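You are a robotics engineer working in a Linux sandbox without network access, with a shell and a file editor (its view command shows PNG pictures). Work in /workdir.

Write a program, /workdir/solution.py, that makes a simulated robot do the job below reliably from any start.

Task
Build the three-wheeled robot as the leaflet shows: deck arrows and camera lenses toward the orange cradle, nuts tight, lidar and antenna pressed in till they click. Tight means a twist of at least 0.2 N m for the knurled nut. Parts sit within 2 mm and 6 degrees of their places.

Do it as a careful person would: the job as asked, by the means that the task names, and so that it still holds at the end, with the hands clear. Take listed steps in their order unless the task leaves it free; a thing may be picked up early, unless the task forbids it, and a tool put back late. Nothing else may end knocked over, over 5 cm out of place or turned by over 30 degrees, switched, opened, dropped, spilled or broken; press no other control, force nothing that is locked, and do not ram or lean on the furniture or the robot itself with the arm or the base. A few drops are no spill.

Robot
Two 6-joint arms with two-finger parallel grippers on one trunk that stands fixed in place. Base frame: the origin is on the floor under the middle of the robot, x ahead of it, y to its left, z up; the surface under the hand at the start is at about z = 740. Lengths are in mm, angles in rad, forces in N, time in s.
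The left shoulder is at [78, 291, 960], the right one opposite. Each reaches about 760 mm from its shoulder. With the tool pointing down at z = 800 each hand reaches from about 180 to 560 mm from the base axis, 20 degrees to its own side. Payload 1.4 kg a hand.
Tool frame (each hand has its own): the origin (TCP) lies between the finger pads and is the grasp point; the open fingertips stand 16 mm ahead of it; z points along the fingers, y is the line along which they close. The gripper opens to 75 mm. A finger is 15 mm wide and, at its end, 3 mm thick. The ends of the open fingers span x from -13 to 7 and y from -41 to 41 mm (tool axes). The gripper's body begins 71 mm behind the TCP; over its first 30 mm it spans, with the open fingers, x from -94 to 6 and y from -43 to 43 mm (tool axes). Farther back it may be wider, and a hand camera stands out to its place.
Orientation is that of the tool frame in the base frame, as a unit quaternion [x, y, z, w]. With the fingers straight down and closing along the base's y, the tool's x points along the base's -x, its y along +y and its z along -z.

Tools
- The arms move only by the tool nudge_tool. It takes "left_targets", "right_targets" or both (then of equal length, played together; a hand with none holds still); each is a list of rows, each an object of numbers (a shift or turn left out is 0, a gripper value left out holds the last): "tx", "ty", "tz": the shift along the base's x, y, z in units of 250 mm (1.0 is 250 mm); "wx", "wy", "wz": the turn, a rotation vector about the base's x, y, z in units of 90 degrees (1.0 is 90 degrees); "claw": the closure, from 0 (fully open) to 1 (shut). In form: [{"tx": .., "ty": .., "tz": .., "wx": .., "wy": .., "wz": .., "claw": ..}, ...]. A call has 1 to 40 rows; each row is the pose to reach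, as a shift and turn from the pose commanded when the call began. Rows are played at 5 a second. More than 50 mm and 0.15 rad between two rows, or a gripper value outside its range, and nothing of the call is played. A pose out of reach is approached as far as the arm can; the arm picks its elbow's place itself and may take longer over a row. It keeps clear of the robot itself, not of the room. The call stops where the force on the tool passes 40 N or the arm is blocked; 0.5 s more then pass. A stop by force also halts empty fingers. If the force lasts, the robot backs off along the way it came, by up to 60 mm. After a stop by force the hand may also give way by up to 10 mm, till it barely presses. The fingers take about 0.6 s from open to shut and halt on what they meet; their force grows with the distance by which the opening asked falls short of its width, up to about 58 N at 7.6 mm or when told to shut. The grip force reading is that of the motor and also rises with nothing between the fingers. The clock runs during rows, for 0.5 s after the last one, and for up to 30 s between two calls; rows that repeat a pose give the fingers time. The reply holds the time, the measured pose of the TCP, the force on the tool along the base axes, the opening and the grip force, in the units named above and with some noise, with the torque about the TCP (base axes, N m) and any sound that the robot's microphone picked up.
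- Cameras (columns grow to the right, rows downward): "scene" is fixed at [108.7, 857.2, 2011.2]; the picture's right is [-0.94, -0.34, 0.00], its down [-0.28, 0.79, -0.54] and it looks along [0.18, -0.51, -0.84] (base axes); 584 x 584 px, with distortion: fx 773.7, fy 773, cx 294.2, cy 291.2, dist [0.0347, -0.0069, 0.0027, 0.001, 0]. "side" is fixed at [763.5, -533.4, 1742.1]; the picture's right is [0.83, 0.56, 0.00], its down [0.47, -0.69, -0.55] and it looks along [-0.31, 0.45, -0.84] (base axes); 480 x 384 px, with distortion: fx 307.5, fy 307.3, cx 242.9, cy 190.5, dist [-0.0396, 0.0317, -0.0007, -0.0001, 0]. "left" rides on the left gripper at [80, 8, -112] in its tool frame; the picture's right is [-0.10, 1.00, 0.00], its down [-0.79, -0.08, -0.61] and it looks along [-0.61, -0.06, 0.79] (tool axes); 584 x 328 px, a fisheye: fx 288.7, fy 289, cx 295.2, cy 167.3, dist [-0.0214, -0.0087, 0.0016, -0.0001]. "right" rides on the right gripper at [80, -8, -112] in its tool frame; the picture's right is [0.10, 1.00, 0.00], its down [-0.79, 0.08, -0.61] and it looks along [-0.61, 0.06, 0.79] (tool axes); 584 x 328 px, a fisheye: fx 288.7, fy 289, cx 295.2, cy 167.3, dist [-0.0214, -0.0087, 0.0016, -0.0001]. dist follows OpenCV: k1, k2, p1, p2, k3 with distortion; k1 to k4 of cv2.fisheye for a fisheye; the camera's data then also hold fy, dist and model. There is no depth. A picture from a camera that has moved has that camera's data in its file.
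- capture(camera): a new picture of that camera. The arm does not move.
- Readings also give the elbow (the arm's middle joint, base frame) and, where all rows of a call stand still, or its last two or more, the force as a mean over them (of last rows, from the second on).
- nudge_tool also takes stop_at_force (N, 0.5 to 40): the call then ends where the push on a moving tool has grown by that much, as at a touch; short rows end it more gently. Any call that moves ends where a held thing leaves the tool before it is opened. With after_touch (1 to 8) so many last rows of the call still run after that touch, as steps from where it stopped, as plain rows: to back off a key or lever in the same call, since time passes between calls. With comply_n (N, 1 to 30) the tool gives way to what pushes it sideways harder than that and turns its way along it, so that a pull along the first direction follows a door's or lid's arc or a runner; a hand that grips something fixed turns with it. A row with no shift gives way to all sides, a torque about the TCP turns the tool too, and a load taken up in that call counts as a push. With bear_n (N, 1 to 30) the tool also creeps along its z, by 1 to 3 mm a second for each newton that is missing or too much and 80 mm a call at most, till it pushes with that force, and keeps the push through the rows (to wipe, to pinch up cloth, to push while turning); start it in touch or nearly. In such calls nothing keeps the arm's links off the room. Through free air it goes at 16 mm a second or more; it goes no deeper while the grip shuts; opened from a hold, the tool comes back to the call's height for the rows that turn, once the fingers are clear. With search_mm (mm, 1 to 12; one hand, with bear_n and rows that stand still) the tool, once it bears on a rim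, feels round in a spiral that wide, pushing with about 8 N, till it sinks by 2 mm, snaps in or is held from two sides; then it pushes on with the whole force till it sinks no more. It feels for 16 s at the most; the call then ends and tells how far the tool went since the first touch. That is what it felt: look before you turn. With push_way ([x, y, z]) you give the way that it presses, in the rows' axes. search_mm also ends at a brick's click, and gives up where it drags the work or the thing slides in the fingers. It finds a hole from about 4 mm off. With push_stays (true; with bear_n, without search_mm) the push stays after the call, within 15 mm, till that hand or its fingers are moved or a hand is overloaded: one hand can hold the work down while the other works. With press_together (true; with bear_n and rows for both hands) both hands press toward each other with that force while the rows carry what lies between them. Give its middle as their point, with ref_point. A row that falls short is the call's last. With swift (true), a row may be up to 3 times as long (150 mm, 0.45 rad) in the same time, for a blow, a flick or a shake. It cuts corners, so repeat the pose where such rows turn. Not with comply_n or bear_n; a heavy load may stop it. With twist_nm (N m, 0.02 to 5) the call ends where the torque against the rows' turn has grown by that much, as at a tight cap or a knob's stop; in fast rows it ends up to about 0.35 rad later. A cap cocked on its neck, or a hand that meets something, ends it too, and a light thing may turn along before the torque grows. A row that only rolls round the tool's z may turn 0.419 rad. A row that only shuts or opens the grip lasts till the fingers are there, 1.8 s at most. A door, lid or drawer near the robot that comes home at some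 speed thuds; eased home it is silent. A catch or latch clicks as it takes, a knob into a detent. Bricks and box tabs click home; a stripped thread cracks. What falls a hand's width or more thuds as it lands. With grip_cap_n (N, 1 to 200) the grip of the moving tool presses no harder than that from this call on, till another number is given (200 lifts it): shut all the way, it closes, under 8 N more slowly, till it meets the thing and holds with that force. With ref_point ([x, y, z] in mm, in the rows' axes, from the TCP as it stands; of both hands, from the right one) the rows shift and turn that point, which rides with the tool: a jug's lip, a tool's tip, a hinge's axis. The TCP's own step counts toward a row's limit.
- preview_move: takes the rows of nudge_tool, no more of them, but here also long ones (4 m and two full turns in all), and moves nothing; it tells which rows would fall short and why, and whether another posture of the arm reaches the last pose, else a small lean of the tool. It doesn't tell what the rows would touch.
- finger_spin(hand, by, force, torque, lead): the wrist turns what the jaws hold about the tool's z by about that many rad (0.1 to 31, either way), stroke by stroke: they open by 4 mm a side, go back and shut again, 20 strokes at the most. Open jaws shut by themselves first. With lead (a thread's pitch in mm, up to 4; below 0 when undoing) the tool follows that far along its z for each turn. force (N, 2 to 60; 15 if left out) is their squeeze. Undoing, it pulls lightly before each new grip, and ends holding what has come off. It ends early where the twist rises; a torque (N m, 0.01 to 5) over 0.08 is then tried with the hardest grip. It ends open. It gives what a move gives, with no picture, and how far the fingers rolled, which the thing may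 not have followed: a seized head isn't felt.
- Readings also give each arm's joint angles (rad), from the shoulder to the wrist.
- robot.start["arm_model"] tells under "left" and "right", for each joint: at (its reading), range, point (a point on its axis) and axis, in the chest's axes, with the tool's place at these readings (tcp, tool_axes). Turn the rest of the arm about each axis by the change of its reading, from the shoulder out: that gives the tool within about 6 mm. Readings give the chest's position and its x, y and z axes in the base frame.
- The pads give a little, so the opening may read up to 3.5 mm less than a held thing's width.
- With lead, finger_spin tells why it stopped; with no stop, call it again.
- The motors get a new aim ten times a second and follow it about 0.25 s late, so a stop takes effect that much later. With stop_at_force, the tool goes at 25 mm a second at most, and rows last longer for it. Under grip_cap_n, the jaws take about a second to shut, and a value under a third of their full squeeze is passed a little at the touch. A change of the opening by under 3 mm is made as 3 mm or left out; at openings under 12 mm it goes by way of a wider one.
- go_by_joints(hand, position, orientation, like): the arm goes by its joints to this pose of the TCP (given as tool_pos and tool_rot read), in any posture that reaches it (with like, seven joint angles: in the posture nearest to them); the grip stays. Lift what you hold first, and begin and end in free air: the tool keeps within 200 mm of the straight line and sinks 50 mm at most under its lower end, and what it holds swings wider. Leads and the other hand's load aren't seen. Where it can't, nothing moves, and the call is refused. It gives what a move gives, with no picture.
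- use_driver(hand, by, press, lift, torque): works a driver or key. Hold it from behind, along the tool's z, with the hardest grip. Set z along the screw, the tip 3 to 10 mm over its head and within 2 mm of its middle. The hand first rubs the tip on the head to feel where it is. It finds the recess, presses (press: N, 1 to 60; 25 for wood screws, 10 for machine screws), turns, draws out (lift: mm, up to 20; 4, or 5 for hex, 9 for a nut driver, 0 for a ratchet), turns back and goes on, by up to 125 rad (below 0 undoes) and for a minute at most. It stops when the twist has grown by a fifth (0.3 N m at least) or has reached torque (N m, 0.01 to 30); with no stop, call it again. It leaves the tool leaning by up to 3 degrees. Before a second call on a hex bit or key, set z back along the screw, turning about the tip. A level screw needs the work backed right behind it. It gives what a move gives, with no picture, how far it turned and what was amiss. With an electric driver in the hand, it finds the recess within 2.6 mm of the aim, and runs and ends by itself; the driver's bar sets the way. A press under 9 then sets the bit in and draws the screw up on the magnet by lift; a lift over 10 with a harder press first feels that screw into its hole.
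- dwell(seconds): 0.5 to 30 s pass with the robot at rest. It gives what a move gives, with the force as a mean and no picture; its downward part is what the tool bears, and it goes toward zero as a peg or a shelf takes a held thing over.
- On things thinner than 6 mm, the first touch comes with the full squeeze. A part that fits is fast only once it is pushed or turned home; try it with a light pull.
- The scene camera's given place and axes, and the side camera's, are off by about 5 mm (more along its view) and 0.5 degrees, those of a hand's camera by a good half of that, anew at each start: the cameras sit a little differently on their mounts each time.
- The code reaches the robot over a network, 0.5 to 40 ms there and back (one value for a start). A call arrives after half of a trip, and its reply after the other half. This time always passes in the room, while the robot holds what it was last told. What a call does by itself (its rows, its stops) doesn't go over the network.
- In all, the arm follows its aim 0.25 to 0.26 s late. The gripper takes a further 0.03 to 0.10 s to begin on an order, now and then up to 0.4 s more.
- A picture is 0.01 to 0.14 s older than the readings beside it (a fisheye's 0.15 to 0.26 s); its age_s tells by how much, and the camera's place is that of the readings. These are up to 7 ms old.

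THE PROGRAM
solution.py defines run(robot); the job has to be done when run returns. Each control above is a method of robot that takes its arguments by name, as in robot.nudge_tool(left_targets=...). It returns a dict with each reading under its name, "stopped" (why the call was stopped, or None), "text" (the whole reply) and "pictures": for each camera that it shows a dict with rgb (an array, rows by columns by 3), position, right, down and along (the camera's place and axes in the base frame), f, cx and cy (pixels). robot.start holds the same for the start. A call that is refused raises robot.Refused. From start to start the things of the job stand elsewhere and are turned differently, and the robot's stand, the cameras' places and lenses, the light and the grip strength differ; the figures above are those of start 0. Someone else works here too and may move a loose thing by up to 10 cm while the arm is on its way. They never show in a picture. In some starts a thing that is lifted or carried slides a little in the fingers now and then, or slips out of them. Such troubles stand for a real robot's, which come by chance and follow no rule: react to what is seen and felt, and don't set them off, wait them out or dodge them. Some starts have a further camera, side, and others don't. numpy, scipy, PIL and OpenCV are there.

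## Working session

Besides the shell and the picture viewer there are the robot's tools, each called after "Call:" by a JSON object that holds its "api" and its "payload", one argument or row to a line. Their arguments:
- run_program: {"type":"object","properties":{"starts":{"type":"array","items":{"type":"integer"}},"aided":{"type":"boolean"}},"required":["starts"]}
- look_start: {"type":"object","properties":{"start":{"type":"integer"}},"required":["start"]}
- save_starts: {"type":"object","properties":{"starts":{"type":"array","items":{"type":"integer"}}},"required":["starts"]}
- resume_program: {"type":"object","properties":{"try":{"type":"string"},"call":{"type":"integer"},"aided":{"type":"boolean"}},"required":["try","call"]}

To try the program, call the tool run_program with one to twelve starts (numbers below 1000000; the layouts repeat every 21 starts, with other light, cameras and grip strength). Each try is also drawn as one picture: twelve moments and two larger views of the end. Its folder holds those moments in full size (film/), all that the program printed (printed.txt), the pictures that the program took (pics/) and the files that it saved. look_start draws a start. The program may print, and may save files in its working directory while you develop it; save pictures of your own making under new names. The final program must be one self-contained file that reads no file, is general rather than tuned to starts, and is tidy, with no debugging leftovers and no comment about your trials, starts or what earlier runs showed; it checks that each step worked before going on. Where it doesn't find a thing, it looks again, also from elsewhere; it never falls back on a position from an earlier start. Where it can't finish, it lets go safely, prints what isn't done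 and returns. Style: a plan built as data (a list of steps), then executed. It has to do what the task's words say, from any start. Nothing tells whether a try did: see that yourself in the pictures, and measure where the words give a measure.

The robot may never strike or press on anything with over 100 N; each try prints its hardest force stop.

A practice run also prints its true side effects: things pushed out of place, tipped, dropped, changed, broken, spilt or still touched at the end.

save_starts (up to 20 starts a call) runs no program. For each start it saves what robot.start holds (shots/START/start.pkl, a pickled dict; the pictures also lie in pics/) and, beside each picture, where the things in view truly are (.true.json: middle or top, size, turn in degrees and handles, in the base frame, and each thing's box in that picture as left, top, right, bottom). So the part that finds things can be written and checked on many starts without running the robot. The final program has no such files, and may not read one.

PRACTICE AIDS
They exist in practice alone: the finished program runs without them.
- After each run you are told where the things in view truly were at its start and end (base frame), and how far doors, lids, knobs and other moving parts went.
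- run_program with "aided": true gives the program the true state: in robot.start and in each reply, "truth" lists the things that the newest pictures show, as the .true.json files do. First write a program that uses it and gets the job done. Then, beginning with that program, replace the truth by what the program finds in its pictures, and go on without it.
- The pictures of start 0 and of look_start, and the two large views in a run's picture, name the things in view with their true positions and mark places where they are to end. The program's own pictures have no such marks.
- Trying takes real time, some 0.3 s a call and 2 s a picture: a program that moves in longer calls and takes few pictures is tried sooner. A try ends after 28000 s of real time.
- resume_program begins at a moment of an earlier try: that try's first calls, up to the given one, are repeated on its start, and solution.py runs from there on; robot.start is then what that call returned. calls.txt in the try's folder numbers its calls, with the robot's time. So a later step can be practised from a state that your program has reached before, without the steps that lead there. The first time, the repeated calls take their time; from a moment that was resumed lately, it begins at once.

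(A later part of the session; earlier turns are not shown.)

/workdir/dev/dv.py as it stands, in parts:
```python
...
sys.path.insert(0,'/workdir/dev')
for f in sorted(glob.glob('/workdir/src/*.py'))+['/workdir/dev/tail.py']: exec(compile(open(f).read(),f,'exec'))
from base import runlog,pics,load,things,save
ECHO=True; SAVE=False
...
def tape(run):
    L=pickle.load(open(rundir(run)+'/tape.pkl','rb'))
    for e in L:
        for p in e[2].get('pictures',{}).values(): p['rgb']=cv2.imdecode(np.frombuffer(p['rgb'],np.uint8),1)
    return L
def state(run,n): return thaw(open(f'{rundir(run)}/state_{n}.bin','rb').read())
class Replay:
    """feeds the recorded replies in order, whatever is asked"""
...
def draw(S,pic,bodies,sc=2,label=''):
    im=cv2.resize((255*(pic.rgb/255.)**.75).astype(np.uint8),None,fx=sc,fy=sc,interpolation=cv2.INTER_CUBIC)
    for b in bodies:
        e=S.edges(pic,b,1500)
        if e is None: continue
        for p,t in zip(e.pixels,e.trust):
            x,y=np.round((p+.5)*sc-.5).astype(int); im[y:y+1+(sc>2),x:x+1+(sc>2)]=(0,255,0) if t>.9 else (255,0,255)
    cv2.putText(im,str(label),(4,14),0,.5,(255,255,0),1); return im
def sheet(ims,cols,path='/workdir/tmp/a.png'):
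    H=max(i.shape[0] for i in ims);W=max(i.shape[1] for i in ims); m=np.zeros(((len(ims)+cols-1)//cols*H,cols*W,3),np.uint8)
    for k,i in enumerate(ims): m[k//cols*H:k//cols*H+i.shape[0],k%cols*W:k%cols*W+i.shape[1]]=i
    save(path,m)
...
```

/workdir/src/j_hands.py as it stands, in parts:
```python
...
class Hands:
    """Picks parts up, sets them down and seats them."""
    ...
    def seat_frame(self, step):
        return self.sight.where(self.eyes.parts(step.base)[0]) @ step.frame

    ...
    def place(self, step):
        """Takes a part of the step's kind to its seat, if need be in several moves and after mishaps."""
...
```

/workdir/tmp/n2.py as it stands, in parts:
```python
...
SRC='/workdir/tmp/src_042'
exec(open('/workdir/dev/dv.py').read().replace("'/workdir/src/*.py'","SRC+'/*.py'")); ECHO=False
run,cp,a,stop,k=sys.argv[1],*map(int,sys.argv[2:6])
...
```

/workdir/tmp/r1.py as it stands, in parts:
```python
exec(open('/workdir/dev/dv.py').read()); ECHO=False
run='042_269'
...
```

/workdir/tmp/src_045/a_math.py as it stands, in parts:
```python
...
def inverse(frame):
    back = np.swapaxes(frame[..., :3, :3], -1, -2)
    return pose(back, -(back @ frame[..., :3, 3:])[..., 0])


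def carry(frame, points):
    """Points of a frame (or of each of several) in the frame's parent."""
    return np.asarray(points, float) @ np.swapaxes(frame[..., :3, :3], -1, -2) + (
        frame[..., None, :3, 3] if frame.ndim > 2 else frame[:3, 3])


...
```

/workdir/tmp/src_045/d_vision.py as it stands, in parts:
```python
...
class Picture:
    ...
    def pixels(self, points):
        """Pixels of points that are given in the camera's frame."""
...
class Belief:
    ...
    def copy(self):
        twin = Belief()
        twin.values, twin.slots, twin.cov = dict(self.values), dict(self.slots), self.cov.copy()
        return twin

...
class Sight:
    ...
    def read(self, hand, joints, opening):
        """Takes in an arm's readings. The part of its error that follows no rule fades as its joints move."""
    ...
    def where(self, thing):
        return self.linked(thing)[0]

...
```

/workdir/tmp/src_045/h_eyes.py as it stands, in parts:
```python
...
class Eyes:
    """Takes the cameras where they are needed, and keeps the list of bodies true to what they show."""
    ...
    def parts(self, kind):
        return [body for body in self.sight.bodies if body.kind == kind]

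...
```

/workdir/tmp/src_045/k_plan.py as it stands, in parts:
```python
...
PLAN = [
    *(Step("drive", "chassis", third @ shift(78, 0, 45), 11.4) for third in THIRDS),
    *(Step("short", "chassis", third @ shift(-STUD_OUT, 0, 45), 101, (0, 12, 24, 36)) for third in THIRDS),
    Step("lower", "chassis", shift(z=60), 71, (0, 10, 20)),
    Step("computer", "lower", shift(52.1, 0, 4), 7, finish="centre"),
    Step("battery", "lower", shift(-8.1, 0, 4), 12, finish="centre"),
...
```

```bash
cd /workdir && awk '/STEP 18/{p=1} p' runs/045_start283/notes.txt | grep -v " fit \|candidate\|found \|TEXT" | sed 's/  */ /g' | cut -c1-150 | sed -n 14,60p; cat > tmp/rp5.py <<'EOF'
"""rp5.py RUN checkpoint stop step SRC calls... : replays, and draws the step's part + base in the given pictures (cropped), as believed after each see"""
import sys,glob,re
SRC=sys.argv[5]
exec(open('/workdir/dev/dv.py').read().replace("'/workdir/src/*.py'","SRC+'/*.py'")); ECHO=False
run,cp,stop,k=sys.argv[1],int(sys.argv[2]),int(sys.argv[3]),int(sys.argv[4]); want=[int(a) for a in sys.argv[6:]]
L=tape(run); R=Replay(L,cp,stop); eyes=state(run,cp); eyes.rig.robot=R; H=Hands(eyes); S=eyes.sight
ims=[]; shots={}
orig=Eyes.shoot
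def shoot(self,camera):
    p=orig(self,camera); shots[R.i]=p; return p
Eyes.shoot=shoot
def flush():
    for i in list(shots):
        p=shots.pop(i)
        if i in want and p in eyes.album:
            b=[b for b in S.bodies if b.kind==PLAN[k].kind and not b.seated] or [b for b in S.bodies if b.kind==PLAN[k].kind]
            b=min(b,key=lambda b:norm((S.where(b)-H.seat_frame(PLAN[k]))[:3,3]))
            c=carry(inverse(S.where(p)),carry(S.where(b),b.shape.middle)); px=p.pixels(c[None])[0]
            sc=int(np.clip(norm(c)/float(os.environ.get('Z',35)),3,9))
            for bodies in ([],[b]+eyes.parts(PLAN[k].base)):
                im=draw(S,p,bodies,sc,''); x,y=((px+.5)*sc).astype(int); x=np.clip(x,450,im.shape[1]-450); y=np.clip(y,300,im.shape[0]-300)
                im=im[y-300:y+300,x-450:x+450].copy(); cv2.putText(im,f'{i} {p.camera}',(4,14),0,.5,(255,255,0),1); ims.append(im)
for name in ('see','verify'):
    def wrap(f):
        def g(self,*a,**kw):
            try: return f(self,*a,**kw)
            finally: flush()
        return g
    setattr(Hands,name,wrap(getattr(Hands,name)))
try: H.place(PLAN[k])
except Replay.End: pass
sheet(ims,2)
EOF
python tmp/rp5.py 045_283 1186 1312 18 /workdir/tmp/src_045 1227 1228 1310
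```

```text
[1210 4151s] see (0.59 0.42) 1.90 0.49
[1210 4151s] see (0.44 0.55) 2.13 0.47
[1210 4152s] see (0.55 0.45) 1.90 0.47
[1210 4152s] see (0.77 0.61) 6.62 0.59
[1210 4152s] see (0.00 0.78) 6.31 0.52
[1210 4153s] see (0.78 0.49) 6.15 0.57
[1211 4156s] approach [-2.95 -0.2 4.44 -1.64 4.02 0. ] lean [-1.3 4.1 0. ]
[1212 4159s] rub 0 [-3.95 2.58 -0.38 -1.89 4.59 0.29] swing 7 lag [ 0.4 1.69 -0.63 0.42 0.67 -0.05]
[1213 4166s] rub 1 [-3.2 -0.74 -1.12 -1.89 4.66 -0.03] swing 7.00 lag [-0.58 1.76 -0.66 0.28 0.68 -0.05]
[1214 4172s] rub 2 [-2.85 1.74 -0.63 -1.87 4.62 0.2 ] swing 7.87 lag [ 0.57 1.98 -0.84 0.27 0.68 -0.1 ]
[1215 4179s] rub 3 [-2.26 -1.95 -1.02 -1.9 4.68 -0.14] swing 9.08 lag [-0.67 1.67 -0.63 0.01 0.68 -0.05]
[1216 4186s] rub 4 [-1.65 1.11 -0.64 -1.85 4.59 0.15] swing 9.80 lag [ 0.8 1.89 -0.71 0.1 0.67 -0.1 ]
[1217 4194s] rub 5 [-1.66 -2.46 -1.21 -1.83 4.73 -0.14] swing 10.78 lag [-0.76 1.71 -0.66 -0.1 0.8 -0.04]
[1218 4202s] rub 6 [-1.08 1.02 -0.79 -1.77 4.67 0.18] swing 11.55 lag [ 1.03 1.89 -0.74 -0.01 0.81 -0.11]
[1219 4210s] rub 7 [-1.32 -2.19 -1.23 -1.73 4.79 -0.14] swing 12.00 lag [-0.88 1.86 -0.93 -0.01 0.9 -0.12]
[1220 4219s] rub 8 [-1.19 0.99 -1.05 -1.75 4.79 0.2 ] swing 12.00 lag [ 1.12 1.87 -0.98 -0.1 0.9 -0.12]
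[1221 4227s] rub 9 [-1.24 -2.1 -1.03 -1.88 4.92 -0.2 ] swing 12.00 lag [-0.9 1.79 -0.86 -0.41 0.8 -0.23]
[1222 4236s] rub 10 [-0.97 1.04 -0.99 -1.81 4.93 0.15] swing 12.00 lag [ 1.12 1.84 -0.93 -0.4 0.91 -0.23]
[1223 4244s] rub 11 [-1.46 -2.12 -1.23 -1.83 5.07 -0.16] swing 12.00 lag [-0.84 1.89 -1.11 -0.51 0.96 -0.22]
[1224 4253s] rub 12 [-0.86 1.11 -0.66 -2.01 4.96 0.11] swing 12.00 lag [ 1.06 1.81 -0.87 -0.8 0.7 -0.24]
[1225 4261s] rub 13 [-1.16 -2.1 -1. -2.03 5.03 -0.23] swing 12.00 lag [-0.91 1.91 -1.1 -0.81 0.7 -0.24]
[1228 4269s] see (0.59 0.64) 0.68 0.60
[1228 4269s] see (0.73 0.68) 1.10 0.69
[1228 4269s] see (0.78 0.75) 1.53 0.74
[1228 4269s] see (0.74 0.67) 1.23 0.69
[1228 4270s] see (0.00 0.71) 1.51 0.55
[1228 4270s] see (0.73 0.68) 1.22 0.68
[1228 4270s] missed [-0.96 0.17 -1.18 -0.59 5.46 0.45]
[1232 4287s] see (0.57 0.71) 0.63 0.64
[1232 4287s] see (0.77 0.52) 0.74 0.66
[1232 4287s] see (0.57 0.72) 0.69 0.64
[1232 4287s] see (0.78 0.50) 0.78 0.65
[1232 4288s] see (0.00 0.79) 0.73 0.62
[1232 4289s] see (0.79 0.50) 0.88 0.66
[1233 4291s] hover [-5.69 1.29 10.31 -1.32 4.15 0.12]
[1236 4294s] see (0.76 0.77) 0.50 0.76
[1236 4294s] see (0.76 0.75) 0.51 0.75
[1236 4294s] see (0.77 0.78) 0.63 0.76
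[1236 4294s] see (0.76 0.75) 0.67 0.75
[1236 4295s] see (0.00 0.74) 0.84 0.59
[1236 4295s] see (0.74 0.74) 0.82 0.73
[1237 4298s] approach [ 0.47 -1.49 8.7 -0.87 3.52 -0.16] lean [-1.33 4.09 0. ]
[1238 4300s] rub 0 [-0.69 2.34 1.35 -1.32 4.17 0.2 ] swing 7 lag [ 0.51 1.69 -0.57 0.61 0.56 -0.05]
[1239 4306s] rub 1 [-0.47 0.16 1.06 -1.42 4.42 -0.06] swing 7.00 lag [-0.54 1.74 -0.02 0.12 0.57 -0.15]
[1240 4312s] rub 2 [-0.09 2.56 1.08 -1.36 4.38 0.2 ] swing 8.33 lag [ 0.64 2.1 0.04 0.19 0.61 -0.16]
[1241 4318s] rub 3 [-0.4 0.75 0.6 -1.14 4.55 0.16] swing 9.57 lag [-0.71 2.2 -0.07 0.27 1.03 -0.04]
[1242 4326s] rub 4 [ 0.39 4.72 1.09 -1.1 4.48 0.54] swing 11.04 lag [ 0.8 1.98 0. 0.26 1.02 -0.15]
```

View /workdir/tmp/a.png

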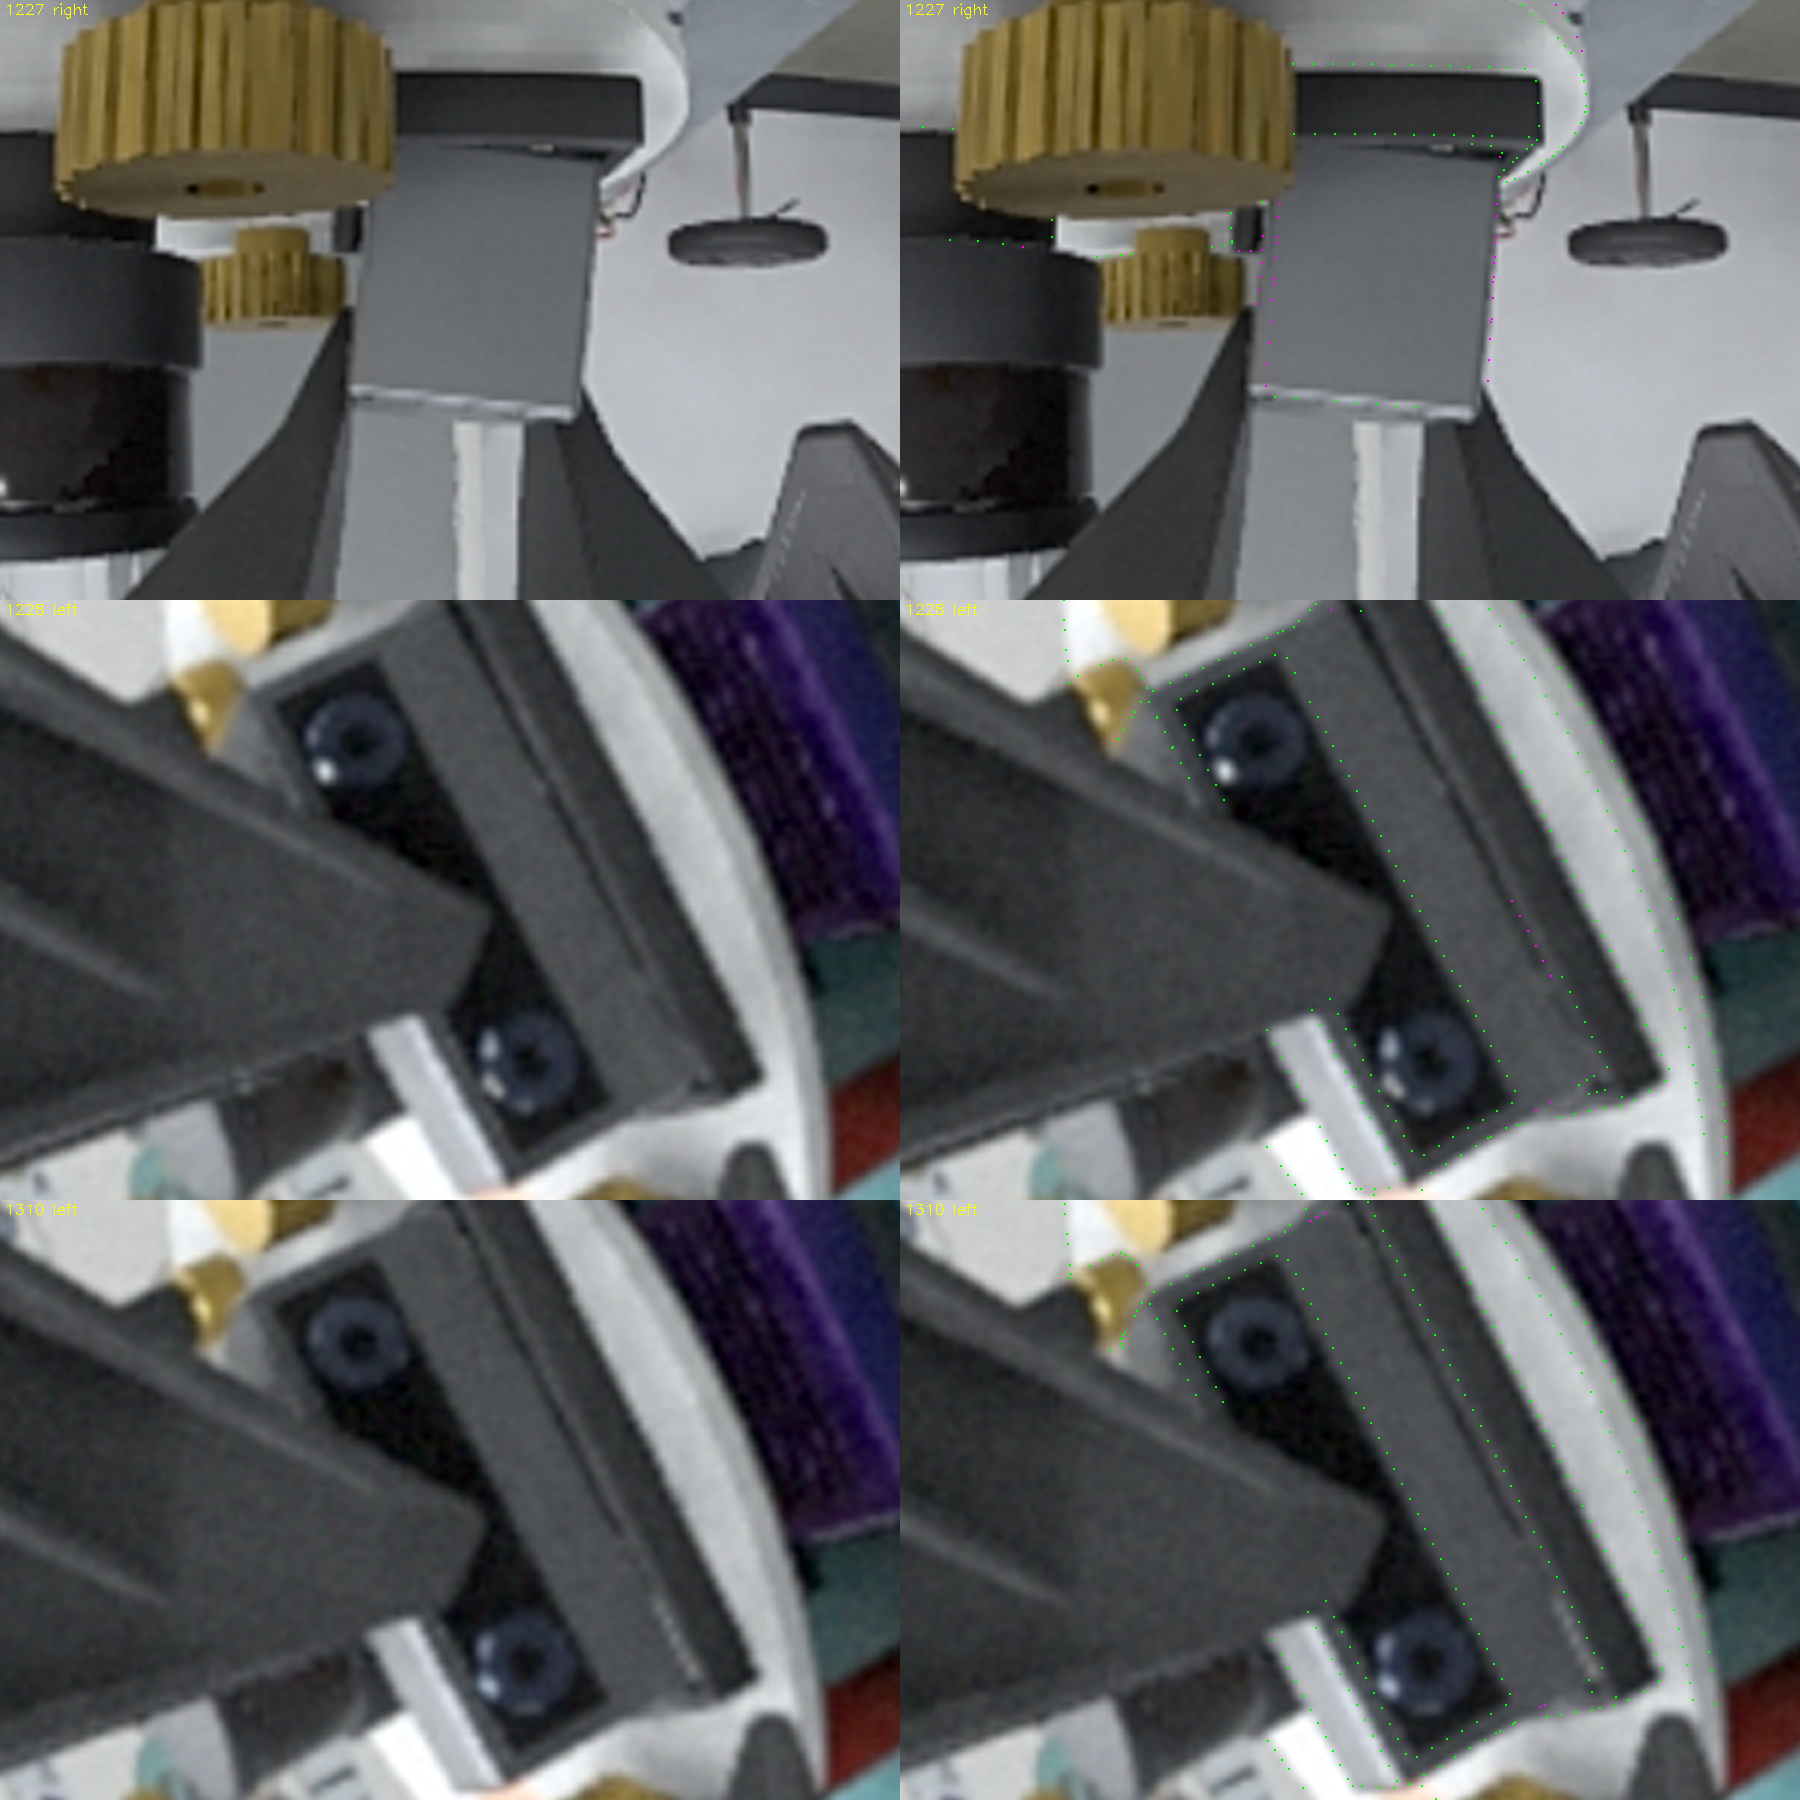

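```bash
cd /workdir && cat src/d_vision.py
```

```text
# ---------------------------------------------------------------- pictures

class Picture:
    """One picture with its lens, and with what the arms hid from it."""

    def __init__(self, camera, data):
        self.camera, self.rgb = camera, np.asarray(data["rgb"])
        self.focal = np.array([data["f"], data.get("fy", data["f"])])
        self.centre = np.array([data["cx"], data["cy"]])
        self.fisheye = data.get("model") == "fisheye"
        self.dist = np.asarray(data.get("dist", np.zeros(5)), float)
        u, _, v = np.linalg.svd(np.array([data["right"], data["down"], data["along"]], float).T)
        self.read_pose = pose(u @ v, data["position"])
        self.size = np.array(self.rgb.shape[1::-1])
        self.tones = self.posture = None
        self.fingers, self.hands, self.links = [], [], np.zeros((0, 4))

    def balance(self, bench_colour):
        """Works out the tones. Where the light is too much for the camera, it is taken to be white."""
        raw = self.rgb.astype(np.float32)
        whites, clipped = raw / bench_colour / WHITE, np.clip((raw - 238) / 12, 0, 1)
        whites += clipped * (np.maximum(whites.max(2), clipped.min(2))[..., None] - whites)
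        self.tones = cv2.GaussianBlur((whites * WHITE @ TO_TONES).astype(np.float32), (0, 0), 0.6)

    def pixels(self, points):
        """Pixels of points that are given in the camera's frame."""
        k = self.dist
        if self.fisheye:
            off = np.hypot(points[..., 0], points[..., 1]) + 1e-9
            angle = np.minimum(np.arctan2(off, points[..., 2]), 1.4)
            flat = points[..., :2] * (angle * np.polyval([*k[3::-1], 1], angle ** 2) / off)[..., None]
        else:
            x, y = (np.clip(points[..., i] / np.maximum(points[..., 2], 1e-3), -1.3, 1.3) for i in (0, 1))
            r2 = x * x + y * y
            gain = np.polyval([k[4], k[1], k[0], 1], r2)
            flat = np.stack([x * gain + 2 * k[2] * x * y + k[3] * (r2 + 2 * x * x),
                             y * gain + k[2] * (r2 + 2 * y * y) + 2 * k[3] * x * y], -1)
        return flat * self.focal + self.centre

    def rays(self, pixels):
        matrix = np.array([[self.focal[0], 0, self.centre[0]], [0, self.focal[1], self.centre[1]], [0, 0, 1]])
        undo = cv2.fisheye.undistortPoints if self.fisheye else cv2.undistortPoints
        flat = undo(np.ascontiguousarray(pixels, float).reshape(-1, 1, 2), matrix, self.dist)[:, 0]
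        return unit(np.c_[flat, np.ones(len(flat))])

    def shows(self, pixels, border=3, vignette=True):
        inside = ((pixels > border) & (pixels < self.size - 1 - border)).all(-1)
        if self.fisheye and vignette:
            inside &= norm((pixels - self.centre) / self.focal, axis=-1) < 0.98
        return inside


def sample(image, pixels):
    """The image's values at a two-dimensional array of pixels."""
    pixels = np.asarray(pixels, np.float32)
    return cv2.remap(image, pixels[..., 0], pixels[..., 1], cv2.INTER_LINEAR, borderMode=cv2.BORDER_REPLICATE)


def explained(seen, expected, material):
    """Like likeness, but a face may also lie in shadow, or something unknown may cover it."""
    plain = (material == MATERIAL["bench"]) | (material == MATERIAL["fixture"])
    dimmed = expected - np.where(plain, 0.24, 0.45)[..., None].astype(np.float32) * np.array([1, 0, 0], np.float32)
    shadow = np.where(plain, MATERIAL["shadow"], material)
    anything = 2.6 - 8 * (abs(seen[..., 1]) + abs(seen[..., 2])).clip(0, 0.3)
    return np.maximum(np.maximum(likeness(seen, expected, material), likeness(seen, dimmed, shadow) - 1), anything)


# ---------------------------------------------------------------- what is known, and how well

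# How far the joints truly are from their readings, as mean and spread in degrees: a fixed zero, sag for
# each N m of load, play against the last motion, and a rest that follows no rule.
JOINT_ERRORS = {
    "zero": ((0, 0, 0, 0, 0, 0), (0.6, 0.7, 0.8, 3.3, 2.2, 2.6)),
    "sag": ((0, 0.03, 0, 0.7, 1.0, 0), (0, 0.04, 0.08, 0.3, 0.6, 0)),
    "play": ((-0.15, -0.04, -0.03, -0.25, -0.1, -0.25), (0.07, 0.07, 0.07, 0.2, 0.1, 0.15)),
    "rest": ((0, 0, 0, 0, 0, 0), (0.08, 0.08, 0.1, 0.25, 0.15, 0.15)),
}
# How far an arm's base may be from its place, and its upper arm from its length.
BUILD_ERRORS = {"base": spread(11, 9, 3.5, 0.4, 0.5, 0.1), "length": spread(2.5, 0, 0, 0, 0, 0)}
EDGE_COUNT, EDGE_NOISE = 30, 0.45
GRAIN = 0.65  # Close up, edges are measured in steps of this length, and not in pixels.


class Belief:
    """A Kalman filter over named blocks of six numbers, each a pose or a plain vector."""

    def __init__(self):
        self.values, self.slots, self.cov = {}, {}, np.zeros((0, 0))

    def copy(self):
        twin = Belief()
        twin.values, twin.slots, twin.cov = dict(self.values), dict(self.slots), self.cov.copy()
        return twin

    def span(self, name):
        return slice(6 * self.slots[name], 6 * self.slots[name] + 6)

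    def put(self, name, value, cov, follows=None):
        """(Re)defines a block whose error is noise of this covariance plus a linear map of other blocks' errors."""
        if name not in self.slots:
            self.slots[name] = min(set(range(len(self.slots) + 1)) - set(self.slots.values()))
            self.cov = np.pad(self.cov, (0, max(0, 6 * self.slots[name] + 6 - len(self.cov))))
        mapping = self.matrix(follows or {})
        cross, span = mapping @ self.cov, self.span(name)
        self.cov[span], self.cov[:, span] = cross, cross.T
        self.cov[span, span] = cross @ mapping.T + cov
        self.values[name] = value

    def loosen(self, name, cov):
        self.cov[self.span(name), self.span(name)] += cov

    def drop(self, name):
        self.slots.pop(name, None)
        self.values.pop(name, None)

    def matrix(self, parts):
        out = np.zeros((6, len(self.cov)))
        for name, part in parts.items():
            out[:, self.span(name)] += part
        return out

    def observe(self, matrix, surprise, noise):
        """Takes in a measurement of a linear map of the error."""
        cross = self.cov @ matrix.T
        gain = cross @ np.linalg.inv(matrix @ cross + noise)
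        self.values = self.stepped(self.values, gain @ surprise)
        self.cov -= gain @ cross.T

    def stepped(self, values, step):
        return {name: twisted(value, step[self.span(name)]) if value.ndim == 2 else value + step[self.span(name)]
                for name, value in values.items()}


@dataclass(eq=False)
class Body:
    """A rigid thing. Its pose is a block of the belief, in the base frame or in that of the hand that holds it."""
    kind: str
    shape: Shape
    hand: str = None
    seated: bool = False

    @property
    def name(self):
        return KINDS[self.kind].name


@dataclass
class Posture:
    """An arm as it was read, and the factors by which the blocks of its error model turn its joints."""
    hand: str
    joints: np.ndarray
    tool: np.ndarray
    factors: dict


@dataclass
class Edges:
    """Points on a body's visible edges, with the edges found across each of them in a picture."""
    index: np.ndarray
    pixels: np.ndarray
    normals: np.ndarray
    slopes: np.ndarray
    steps: np.ndarray
    filters: np.ndarray
    trust: np.ndarray
    offsets: np.ndarray = None
    scores: np.ndarray = None


class Sight:
    """Keeps the belief about arms, cameras and bodies, and corrects it from pictures."""

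    def __init__(self):
        self.belief, self.bodies, self.postures, self.openings = Belief(), [], {}, {}
        self.bench_colours, self.station = {}, shift(470, 0, BENCH)
        self.random = np.random.default_rng(1)
        self.fingers = {}
        for hand in HANDS:
            for block, (mean, sigma) in JOINT_ERRORS.items():
                self.belief.put((hand, block), radians(mean), np.diag(radians(sigma) ** 2))
            self.belief.put((hand, "base"), pose(at=arm_base(hand)) @ turn("y", radians(-0.85)), BUILD_ERRORS["base"])
            self.belief.put((hand, "length"), np.zeros(6), BUILD_ERRORS["length"])
            self.belief.put((hand, "mount"), np.eye(4), spread(1.8, 1.8, 3.5, 0.25, 0.25, 0.25))
            self.fingers[hand] = [Body(kind, SHAPES[kind], hand) for kind in ("finger+", "finger-", "palm")]
        self.add("trunk", np.eye(4), np.zeros((6, 6)))

    # ---- arms and cameras

    def read(self, hand, joints, opening):
        """Takes in an arm's readings. The part of its error that follows no rule fades as its joints move."""
        old = self.postures.get(hand)
        play = np.zeros(6)
        if old:
            travel = joints - old.joints
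            travel *= abs(travel) > 0.0015
            play = np.clip(old.factors[hand, "play"] + travel / 0.004, -1, 1)
            keep = np.exp(-abs(travel) / 0.25 - norm(travel) / 1.0 - 0.05 * (travel != 0))
            block = hand, "rest"
            self.belief.put(block, self.belief.values[block] * keep,
                            np.diag(radians(JOINT_ERRORS["rest"][1]) ** 2 * (1 - keep ** 2)), {block: np.diag(keep)})
        self.postures[hand] = Posture(hand, joints, tool_at(hand, joints), self.factors(hand, joints, play))
        self.openings[hand] = opening
        for body, side in zip(self.fingers[hand], (0.5, -0.5, 0)):
            self.belief.put(body, shift(y=side * opening), spread(0.1, 0.3, 0.1, 0.02, 0.02, 0.02))

    @staticmethod
    def factors(hand, joints, play):
        return {(hand, "zero"): np.ones(6), (hand, "sag"): gravity_load(hand, joints),
                (hand, "play"): play, (hand, "rest"): np.ones(6)}

    def joint_error(self, factors):
        return sum(self.belief.values[block] * factor for block, factor in factors.items())

    def take(self, camera, data):
        picture = Picture(camera, data)
        if camera in HANDS:
            now = self.postures[camera]
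            rest = camera, "rest"
            self.belief.put(picture, self.belief.values[rest], np.diag(radians([0.02] * 6) ** 2), {rest: np.eye(6)})
            factors = {picture if block == rest else block: factor for block, factor in now.factors.items()}
            picture.posture = Posture(camera, now.joints, picture.read_pose, factors)
            picture.fingers = [(body.shape, inverse(picture.read_pose) @ now.tool @ self.belief.values[body])
                               for body in self.fingers[camera]]
        elif camera not in self.belief.values:
            self.belief.put(camera, np.eye(4), spread(5, 5, 8, 0.5, 0.5, 0.5))
        others = [hand for hand in HANDS if hand != camera]
        picture.hands = [(body.shape, self.where(body)) for hand in others for body in self.fingers[hand]]
        picture.links = np.vstack([link_balls(hand, self.joints(hand)) for hand in others])
        picture.balance(self.bench_colour(picture))
        return picture

    def bench_colour(self, picture):
        pixels = np.stack(np.meshgrid(*(np.arange(6, n, 12) for n in picture.size)), -1).reshape(-1, 2)
        pixels = pixels[picture.shows(pixels)]
        _, material, _ = self.cast(picture, picture.rays(pixels))
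        colours = picture.rgb[pixels[:, 1], pixels[:, 0]][material == MATERIAL["bench"]].astype(float)
        if len(colours) > 40:
            level = colours.sum(1)
            middling = (level >= np.percentile(level, 35)) & (level <= np.percentile(level, 70))
            self.bench_colours[picture.camera] = np.median(colours[middling], axis=0) + 1
        return self.bench_colours.get(picture.camera, np.full(3, 125.0))

    def true_frame(self, posture, local=np.eye(4)):
        """Where a frame that rides on the tool truly is, and how that depends on the blocks."""
        hand, joints, longer = posture.hand, posture.joints + self.joint_error(posture.factors), self.longer(posture.hand)
        frame, stand = tool_at(hand, joints, longer) @ inverse(tool_at(hand, posture.joints)) @ posture.tool, self.stand(hand)
        slopes = twist_axes(stand) @ jacobian(hand, joints, (frame @ local)[:3, 3], longer)
        parts = {block: slopes * factor for block, factor in posture.factors.items()}
        parts[hand, "base"] = twist_at((stand @ frame @ local - self.belief.values[hand, "base"])[:3, 3])
        parts[hand, "length"] = np.pad((turn("z", joints[0]) @ turn("y", joints[1]))[:3, 2:3], ((0, 3), (0, 5)))
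        return stand @ frame, parts

    def doubt(self, hand, share):
        """Takes back this share of what has been learnt about the arm."""
        for block, cov in {**BUILD_ERRORS, "zero": np.diag(radians(JOINT_ERRORS["zero"][1]) ** 2)}.items():
            self.belief.loosen((hand, block), share * cov)

    def longer(self, hand):
        return self.belief.values[hand, "length"][0]

    def stand(self, hand):
        """Takes poses from where the arm should stand to where it does."""
        return self.belief.values[hand, "base"] @ pose(at=-arm_base(hand))

    def joints(self, hand):
        """The arm's true joint angles."""
        return self.postures[hand].joints + self.joint_error(self.postures[hand].factors)

    def linked(self, thing):
        """Pose of a body or of a picture's camera in the base frame, and its slopes by the blocks."""
        if isinstance(thing, Picture):
            block = (thing.camera, "mount") if thing.posture else thing.camera
            local = self.belief.values[block]
            parent, parts = self.true_frame(thing.posture, local) if thing.posture else (thing.read_pose, {})
        else:
            block, local = thing, self.belief.values[thing]
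            parent, parts = self.true_frame(self.postures[thing.hand], local) if thing.hand else (np.eye(4), {})
        return parent @ local, {**parts, block: twist_axes(parent)}

    def where(self, thing):
        return self.linked(thing)[0]

    def tool(self, hand):
        return self.true_frame(self.postures[hand])[0]

    def relation(self, body, other):
        """Matrix from the belief's error to the body's twist against another thing, about the body's origin."""
        (frame, parts), (other_frame, other_parts) = self.linked(body), self.linked(other)
        offset = frame[:3, 3] - other_frame[:3, 3]
        return self.belief.matrix(parts) - twist_at(offset) @ self.belief.matrix(other_parts)

    # ---- bodies

    def add(self, kind, frame, cov, follows=None):
        body = Body(kind, SHAPES[kind])
        self.bodies.append(body)
        self.belief.put(body, frame, cov, follows)
        return body

    def forget(self, thing):
        self.belief.drop(thing)
        if thing in self.bodies:
            self.bodies.remove(thing)

    def attach(self, body, hand, grasp):
        """The pads centre a part and turn it square to them; along them it stays as it was."""
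        slip = twist_between(np.eye(4), inverse(self.tool(hand)) @ self.where(body) @ grasp) * (1, 0, 1, 0, 1, 0)
        body.hand = hand
        self.belief.put(body, twisted(np.eye(4), slip) @ inverse(grasp), np.zeros((6, 6)))
        self.loosen_grip(body, spread(1.2, 0.4, 1.2, 1.5, 2, 1.5))

    def loosen_grip(self, body, cov):
        lever = twist_at(self.belief.values[body][:3, 3])
        self.belief.loosen(body, lever @ cov @ lever.T)

    def release(self, body, cov):
        frame, parts = self.linked(body)
        body.hand = None
        self.belief.put(body, frame, cov, parts)

    def tie(self, body, base, frame, cov):
        """Takes the body to be at this frame, give or take the covariance, and to share the errors of the base."""
        base_frame, parts = self.linked(base)
        lever = twist_at(frame[:3, 3] - base_frame[:3, 3])
        self.belief.put(body, frame, cov, {block: lever @ part for block, part in parts.items()})

    def nudge(self, bodies, step, cov):
        """Takes these bodies to have moved as one by this step, give or take a twist about the first."""
        origin, levers = self.where(bodies[0])[:3, 3], np.zeros((len(self.belief.cov), 6))
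        for body in bodies:
            levers[self.belief.span(body)] = twist_at(self.where(body)[:3, 3] - origin)
            self.belief.values[body] = pose(at=step) @ self.belief.values[body]
        self.belief.cov += levers @ cov @ levers.T

    def on_bench(self, points, margin=5):
        spot = carry(inverse(self.station), points)[..., :2]
        return ((spot > BENCH_AREA[0] + margin) & (spot < BENCH_AREA[1] - margin)).all(-1)

    def cast(self, picture, rays, skip=None):
        """Depth, material and normal that each ray of the picture should meet."""
        camera = self.where(picture)
        origin, ways = camera[:3, 3], rays @ camera[:3, :3].T
        depth = np.where(ways[:, 2] < -0.01, (BENCH - origin[2]) / np.minimum(ways[:, 2], -0.01), 1e5)
        spots = origin + ways * depth[:, None]
        beside_trunk = (spots[:, 0] < 205) & (abs(spots[:, 1]) < 460)
        material = np.select([~self.on_bench(spots), beside_trunk], [MATERIAL["unknown"], MATERIAL["gloom"]], MATERIAL["bench"])
        normal = np.tile(UP, (len(rays), 1))
        toward = picture.links[:, :3] - origin
        along = ways @ toward.T
        covered = (((toward ** 2).sum(1) - along ** 2 < (picture.links[:, 3] + 12) ** 2) & (along > 0)).any(1)
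        depth[covered], material[covered] = 1, MATERIAL["unknown"]
        scene = [(body.shape, self.where(body)) for body in self.bodies if body is not skip] + picture.hands
        if picture.posture:
            unmounted = camera @ inverse(self.belief.values[picture.camera, "mount"])
            scene += [(shape, unmounted @ local) for shape, local in picture.fingers]
        for shape, frame in scene:
            toward = carry(frame, shape.middle) - origin
            along = ways @ toward
            aimed = np.flatnonzero((toward @ toward - along ** 2 < shape.radius ** 2) & (along > -shape.radius))
            for near in (aimed[first:first + 2000] for first in range(0, len(aimed), 2000)):
                far, stuff, facing = shape.hit(carry(inverse(frame), origin), ways[near] @ frame[:3, :3])
                closer = far < depth[near]
                near = near[closer]
                depth[near], material[near], normal[near] = far[closer], stuff[closer], facing[closer] @ frame[:3, :3].T
        return depth, material, normal

    def presence(self, picture, body):
        """How much better the picture's colours agree with the body than with its absence, and over how many pixels."""
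        shape, frame, camera = body.shape, self.where(body), self.where(picture)
        relative = inverse(camera) @ frame
        points = carry(relative, shape.skin)
        rays, depth, pixels = unit(points), norm(points, axis=1), picture.pixels(points)
        facing = -(shape.skin_normals @ relative[:3, :3].T * rays).sum(1)
        seen = np.flatnonzero((facing > 0.1) & picture.shows(pixels))
        if len(seen):
            seen = seen[self.cast(picture, rays[seen])[0] > depth[seen] - 2]
        if not len(seen):
            return 0.0, 0.0
        found = shades(sample(picture.tones, pixels[None, seen])[0])
        _, behind, normal = self.cast(picture, rays[seen], body)
        material = shape.skin_materials[seen]
        gain = (likeness(found, shades(lit(material, shape.skin_normals[seen] @ frame[2, :3])), material)
                - explained(found, shades(lit(behind, normal[:, 2])), behind))
        area = shape.skin_areas()[seen] * facing[seen] * (picture.focal[0] / depth[seen]) ** 2
        return np.clip(gain, -4, 6) @ area / area.sum(), area.sum()

    # ---- fitting a body to a picture

    def edges(self, picture, body, most=320):
        """The body's edges that the picture should show, with the step in tones that is expected across each."""
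        shape, frame, camera = body.shape, self.where(body), self.where(picture)
        relative = inverse(camera) @ frame
        toward = shape.edge_points - inverse(relative)[:3, 3]
        front = [(faces * toward).sum(1) < 0 for faces in shape.edge_faces]
        index = np.flatnonzero(np.where(shape.edge_round, front[0] != front[1], front[0] | front[1]))
        points = carry(relative, shape.edge_points[index])
        pixels = picture.pixels(points)
        ways = picture.pixels(points + 0.2 * shape.edge_ways[index] @ relative[:3, :3].T) - pixels
        seen = np.flatnonzero(picture.shows(pixels) & (norm(ways, axis=1) * norm(points, axis=1) > 0.05 * picture.focal[0]))
        grain = np.clip(GRAIN * picture.focal[0] / norm(points, axis=1), 1, 3)[:, None]
        cells = np.c_[pixels[seen] // (2.5 * np.median(grain)), np.arctan2(ways[seen, 1], ways[seen, 0]) % np.pi // 0.8]
        seen = seen[np.unique(cells, axis=0, return_index=True)[1]]
        seen = self.random.permutation(seen)[:3 * most]
        if len(seen):
            seen = seen[self.cast(picture, unit(points[seen]))[0] > norm(points[seen], axis=1) - 0.7][:int(1.4 * most)]
        if len(seen) < 6:
            return None
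        index, points, pixels, grain = index[seen], points[seen], pixels[seen], grain[seen]
        normals = unit(ways[seen])[:, ::-1] * (1, -1) * grain
        beside = pixels + np.array([-1.6, -0.3, 0.3, 1.6])[:, None, None] * normals
        depth, material, facing = (a.reshape(4, len(seen), *a.shape[1:]) for a in self.cast(picture, picture.rays(beside)))
        tones = lit(material, facing[..., 2])
        steps = tones[2] - tones[1]
        varies = np.hypot(*(MATERIAL_TABLE[material[1:3], 3] * tones[1:3, :, 0] + 0.05))
        filters = steps / np.c_[varies, [0.12] * len(seen), [0.12] * len(seen)] ** 2
        trust = np.sqrt((filters * steps).sum(1))
        real = (material[1] != material[2]) | ((facing[1] * facing[2]).sum(1) < 0.8) | (abs(depth[1] - depth[2]) > 6)
        clutter = norm(tones[0] - tones[1], axis=1) + norm(tones[3] - tones[2], axis=1)
        usable = real & (clutter < 0.6 * norm(steps, axis=1) + 0.05)
        gripper = material == MATERIAL["gripper"]
        usable &= gripper[1] != gripper[2] if body.kind.startswith("finger") else ~gripper.any(0)
        gradient = np.stack([(picture.pixels(points + 0.1 * way) - pixels) * 10 for way in camera[:3, :3]], -1)
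        gradient = (gradient * normals[..., None]).sum(1) / grain ** 2
        slopes = np.c_[gradient, np.cross(carry(camera, points) - frame[:3, 3], gradient)]
        keep = np.flatnonzero(usable)[:most]
        if len(keep) < 6:
            return None
        return Edges(*(a[keep] for a in (index, pixels, normals, slopes, steps, filters, trust)))

    @staticmethod
    def search(picture, edges, reach):
        """Finds the likeliest few edges across each point."""
        offsets = np.arange(-reach - 1.5, reach + 1.6, 0.5)
        line = edges.pixels[:, None] + offsets[:, None] * edges.normals[:, None]
        along = (edges.normals[:, ::-1] * (1, -1))[:, None]
        profile = sum(sample(picture.tones, line + k * along) for k in (-1, 0, 1)) / 3
        change = profile[:, 4:] - profile[:, :-4]
        sure = edges.trust > 0.9
        expected = np.maximum((edges.filters * edges.steps).sum(1), 1e-6)
        response = np.where(sure[:, None], (change * edges.filters[:, None]).sum(2) / (0.5 * expected[:, None]),
                            abs(change[..., 0]) / 0.2)
        before, middle, after = response[:, :-2], response[:, 1:-1], response[:, 2:]
        peak = (middle > before) & (middle >= after) & (middle > 0.12) & picture.shows(line[:, 3:-3], 1)
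        exact = offsets[3:-3] + 0.25 * (after - before) / np.maximum(2 * middle - before - after, 1e-6)
        score = np.where(peak, np.tanh(1.6 * middle), 0)
        best = np.argsort(-score / (1 + (exact / (1.5 * reach)) ** 2), axis=1)[:, :3 if reach < 8 else 5]
        edges.offsets = np.clip(np.take_along_axis(exact, best, 1), -99, 99)
        edges.scores = np.take_along_axis(score, best, 1)

    def match(self, edges, cov, reach):
        """The twist that best lays the edges on those found: information, its gradient and the share matched."""
        weight = np.clip(edges.trust / 2, 0.25, 1)
        weight *= min(1, EDGE_COUNT / weight.sum())
        root = np.linalg.cholesky(cov)
        slopes = edges.slopes @ root

        def agree(guesses, width):
            misses = edges.offsets - (guesses @ slopes.T)[..., None]
            fits = edges.scores / (1 + (misses / width) ** 2) ** 2
            best = fits.argmax(-1)[..., None]
            fits, misses = (np.take_along_axis(a, best, -1)[..., 0] for a in (fits, misses))
            return fits * weight, misses, 2 * fits @ weight - (guesses ** 2).sum(1) / 2

        guesses = np.zeros((1, 6))
        if reach > 6:
            tried = self.random.normal(size=(40 * int(reach), 6))
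            guesses = np.vstack([guesses, tried[np.argsort(-agree(tried, max(2, reach / 6))[2])[:int(reach)]]])
        for width in np.r_[np.geomspace(max(2.5, reach / 5), 1.3, 8), 1.3, 1.3]:
            fits, misses, _ = agree(guesses, width)
            fits = fits / (EDGE_NOISE * width / 1.3) ** 2
            guesses = guesses + np.linalg.solve(np.einsum("gn,ni,nj->gij", fits, slopes, slopes, optimize=True) + np.eye(6),
                                                ((fits * misses) @ slopes - guesses)[..., None])[..., 0]
        fits, misses, merit = agree(guesses, 1.3)
        best = merit.argmax()
        share = agree(guesses[best:best + 1], 2.0)[0].sum() / weight.sum()
        weighted = edges.slopes.T * fits[best] / EDGE_NOISE ** 2
        return weighted @ edges.slopes, weighted @ (misses[best] + slopes @ guesses[best]), share

    def fit(self, picture, body, least=0.45):
        """Corrects the belief by the body's edges in the picture, if at least that share of them is found.

        Gives the share, 0 if it is less, and None where the picture shows too little of the body.
        """
        belief = self.belief
        prior, step, slack = belief.values, np.zeros(len(belief.cov)), np.inf
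        for _ in range(5):
            edges = self.edges(picture, body)
            if edges is None:
                belief.values = prior
                return None
            relation = self.relation(body, picture)
            cross = belief.cov @ relation.T
            cov, done = relation @ cross + spread(0.02, 0.02, 0.02, 0.01, 0.01, 0.01), relation @ step
            unsure = np.sqrt(np.percentile(((edges.slopes @ cov) * edges.slopes).sum(1), 80))
            if min(slack, unsure) > 7:
                step, slack = cross @ np.linalg.solve(cov, Canvas(self, picture, body).align(self, body, cov)), 4
                belief.values = belief.stepped(prior, step)
                continue
            slack = min(slack, unsure)
            reach = np.ceil(2.8 * slack + 2.5)
            self.search(picture, edges, reach)
            information, gradient, share = self.match(edges, cov * (slack / unsure) ** 2, reach)
            gain = cross @ np.linalg.inv(np.eye(6) + information @ cov)
            step, slack = gain @ (gradient + information @ done), 1.2
            belief.values = belief.stepped(prior, step)
            if np.percentile(abs(edges.slopes @ (relation @ step - done)), 90) < 1.2:
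                break
        if not body.kind.startswith("finger"): note("   fit", picture.camera, body.kind, share, len(edges.index), self.presence(picture, body), "moved", relation @ step * np.repeat([1, 57.3], 3), "sd", np.sqrt(np.diag(cov)) * np.repeat([1, 57.3], 3))  #dbg
        if share < least:
            belief.values = prior
            return 0.0
        belief.cov -= gain @ information @ cross.T
        belief.cov = (belief.cov + belief.cov.T) / 2
        return share
```

```bash
cd /workdir && awk '/STEP 18/{p=1} p' runs/045_start283/notes.txt | grep -v " fit \|candidate\|found \|TEXT\|  rub" | sed 's/  */ /g' | cut -c1-150 | awk '/\[1339 /{p=1} p' | head -60; Z=45 python tmp/rp5.py 045_283 1186 1426 18 /workdir/tmp/src_045 1342 1345 1348 1357
```

```text
[1339 4786s] gripped 23.10 22.60 50.00
[1342 4790s] see (0.90) 2.77 0.85
[1342 4790s] see (0.90) 3.02 0.85
[1342 4790s] see (0.95) 6.38 0.84
[1345 4800s] see (0.83) 0.78 0.82
[1345 4800s] see (0.86) 1.98 0.83
[1345 4801s] see (0.53) 34.97 0.28
[1346 4803s] hover [-6.32 1.72 9.47 -1.19 4.14 0.07]
[1348 4805s] see (0.62) 2.05 0.59
[1348 4805s] see (0.63) 3.32 0.57
[1348 4805s] see (0.00) 0.00 0.30
[1349 4809s] approach [-1.69 -0.46 6.57 -0.82 3.75 0.06] lean [-1.33 4.09 0. ]
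[1357 4851s] see (0.50) 2.93 0.45
[1357 4851s] see (0.63) 5.58 0.54
[1357 4852s] see (0.49) 35.34 0.24
[1357 4852s] missed [-0.12 1.37 2.5 -0. 3.92 2.83]
[1360 4869s] see (0.60) 1.26 0.58
[1360 4869s] see (0.59) 1.42 0.57
[1360 4870s] see (0.52) 24.45 0.27
[1361 4876s] hover [-6.7 0.66 7.94 -1.72 4.51 0.1 ]
[1363 4878s] see (0.49) 0.98 0.47
[1363 4878s] see (0.51) 1.93 0.48
[1363 4879s] see (0.43) 39.21 0.18
[1364 4884s] approach [-0.07 -1.24 6.78 -0.82 3.66 0.18] lean [-1.29 4.1 0. ]
[1371 4920s] see (0.58) 2.12 0.54
[1371 4920s] see (0.58) 2.47 0.54
[1371 4920s] see (0.00) 0.00 0.30
[1371 4920s] missed [ 5.1 2.95 4.72 -1.93 3.53 -0.08]
[1374 4939s] see (0.52) 0.98 0.51
[1374 4939s] see (0.52) 1.16 0.51
[1374 4940s] see (0.00) 0.00 0.30
[1375 4945s] hover [-7. 0.83 7.53 -1.66 4.45 -0.09]
[1377 4947s] see (0.56) 2.25 0.52
[1377 4947s] see (0.51) 0.34 0.50
[1377 4947s] see (0.47) 39.50 0.22
[1378 4951s] approach [-3.11 0.54 4.21 -1.68 4.04 -0.13] lean [-1.29 4.1 0. ]
[1392 5031s] see (0.57) 0.37 0.56
[1392 5031s] see (0.57) 1.34 0.55
[1392 5031s] see (0.00) 0.00 0.30
[1392 5031s] missed [ 4.1 -3.59 2.7 -0.91 3.92 -0.63]
[1395 5043s] see (0.54) 0.46 0.54
[1395 5043s] see (0.55) 1.89 0.52
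[1395 5043s] see (0.00) 0.00 0.30
[1396 5045s] hover [-6.55 -0.27 6.84 -1.26 4.46 -0.2 ]
[1398 5047s] see (0.54) 0.45 0.53
[1398 5047s] see (0.57) 1.35 0.55
[1398 5047s] see (0.00) 0.00 0.30
[1399 5051s] approach [-3.24 -1.91 4.61 -1.46 4.17 -0.14] lean [-1.28 4.1 0. ]
[1413 5138s] see (0.52) 0.74 0.51
[1413 5138s] see (0.52) 1.20 0.50
[1413 5138s] see (0.00) 0.00 0.30
[1413 5138s] missed [4.44 0.26 3.91 0.62 3.93 0.37]
[1416 5150s] see (0.54) 0.63 0.53
[1416 5150s] see (0.54) 1.09 0.52
[1416 5151s] see (0.00) 0.00 0.30
[1416 5151s] TROUBLE the stereo camera does not go into its seat 
[1420 5156s] see (0.61) 1.32 0.58
[1420 5156s] see (0.70) 5.67 0.60
[1420 5156s] see (0.50) 41.59 0.25
[1423 5164s] see (0.85) 3.10 0.79
Trying again: the stereo camera does not go into its seat.Traceback (most recent call last):
  File "/workdir/tmp/rp5.py", line 30, in <module>
    try: H.place(PLAN[k])
         ~~~~~~~^^^^^^^^^
  File "/workdir/tmp/src_045/j_hands.py", line 594, in place
    if self.advance(step, clicks, min(mishaps, 3)):
       ~~~~~~~~~~~~^^^^^^^^^^^^^^^^^^^^^^^^^^^^^^^
  File "/workdir/tmp/src_045/j_hands.py", line 539, in advance
    cameras = self.insert(arm, step, move)
  File "/workdir/tmp/src_045/j_hands.py", line 317, in insert
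    cameras = self.watch(arm, step, way[1:])
  File "/workdir/tmp/src_045/j_hands.py", line 217, in watch
    other.follow(Space.beside(other).route(space.viewpoint(target, 190, 330, 32, unlike=[unit(view)])))
    ~~~~~~~~~~~~^^^^^^^^^^^^^^^^^^^^^^^^^^^^^^^^^^^^^^^^^^^^^^^^^^^^^^^^^^^^^^^^^^^^^^^^^^^^^^^^^^^^^^^
  File "/workdir/tmp/src_045/f_arm.py", line 164, in follow
    self.send(np.array(aims + aims[-1:]) + push, pace, opening)
    ~~~~~~~~~^^^^^^^^^^^^^^^^^^^^^^^^^^^^^^^^^^^^^^^^^^^^^^^^^^
  File "/workdir/tmp/src_045/f_arm.py", line 144, in send
    self.play(rows, {max(len(rows) - 2, 0) // 2: opening})
    ~~~~~~~~~^^^^^^^^^^^^^^^^^^^^^^^^^^^^^^^^^^^^^^^^^^^^^
  File "/workdir/tmp/src_045/f_arm.py", line 125, in play
    reply = self.rig.take_in(self.rig.robot.nudge_tool(**{self.hand + "_targets": targets}, **options))
                             ~~~~~~~~~~~~~~~~~~~~~~~~~^^^^^^^^^^^^^^^^^^^^^^^^^^^^^^^^^^^^^^^^^^^^^^^^
  File "<string>", line 24, in call
AssertionError: (1346, 'nudge_tool', ['right_targets'], 'nudge_tool', ['left_targets'])
```

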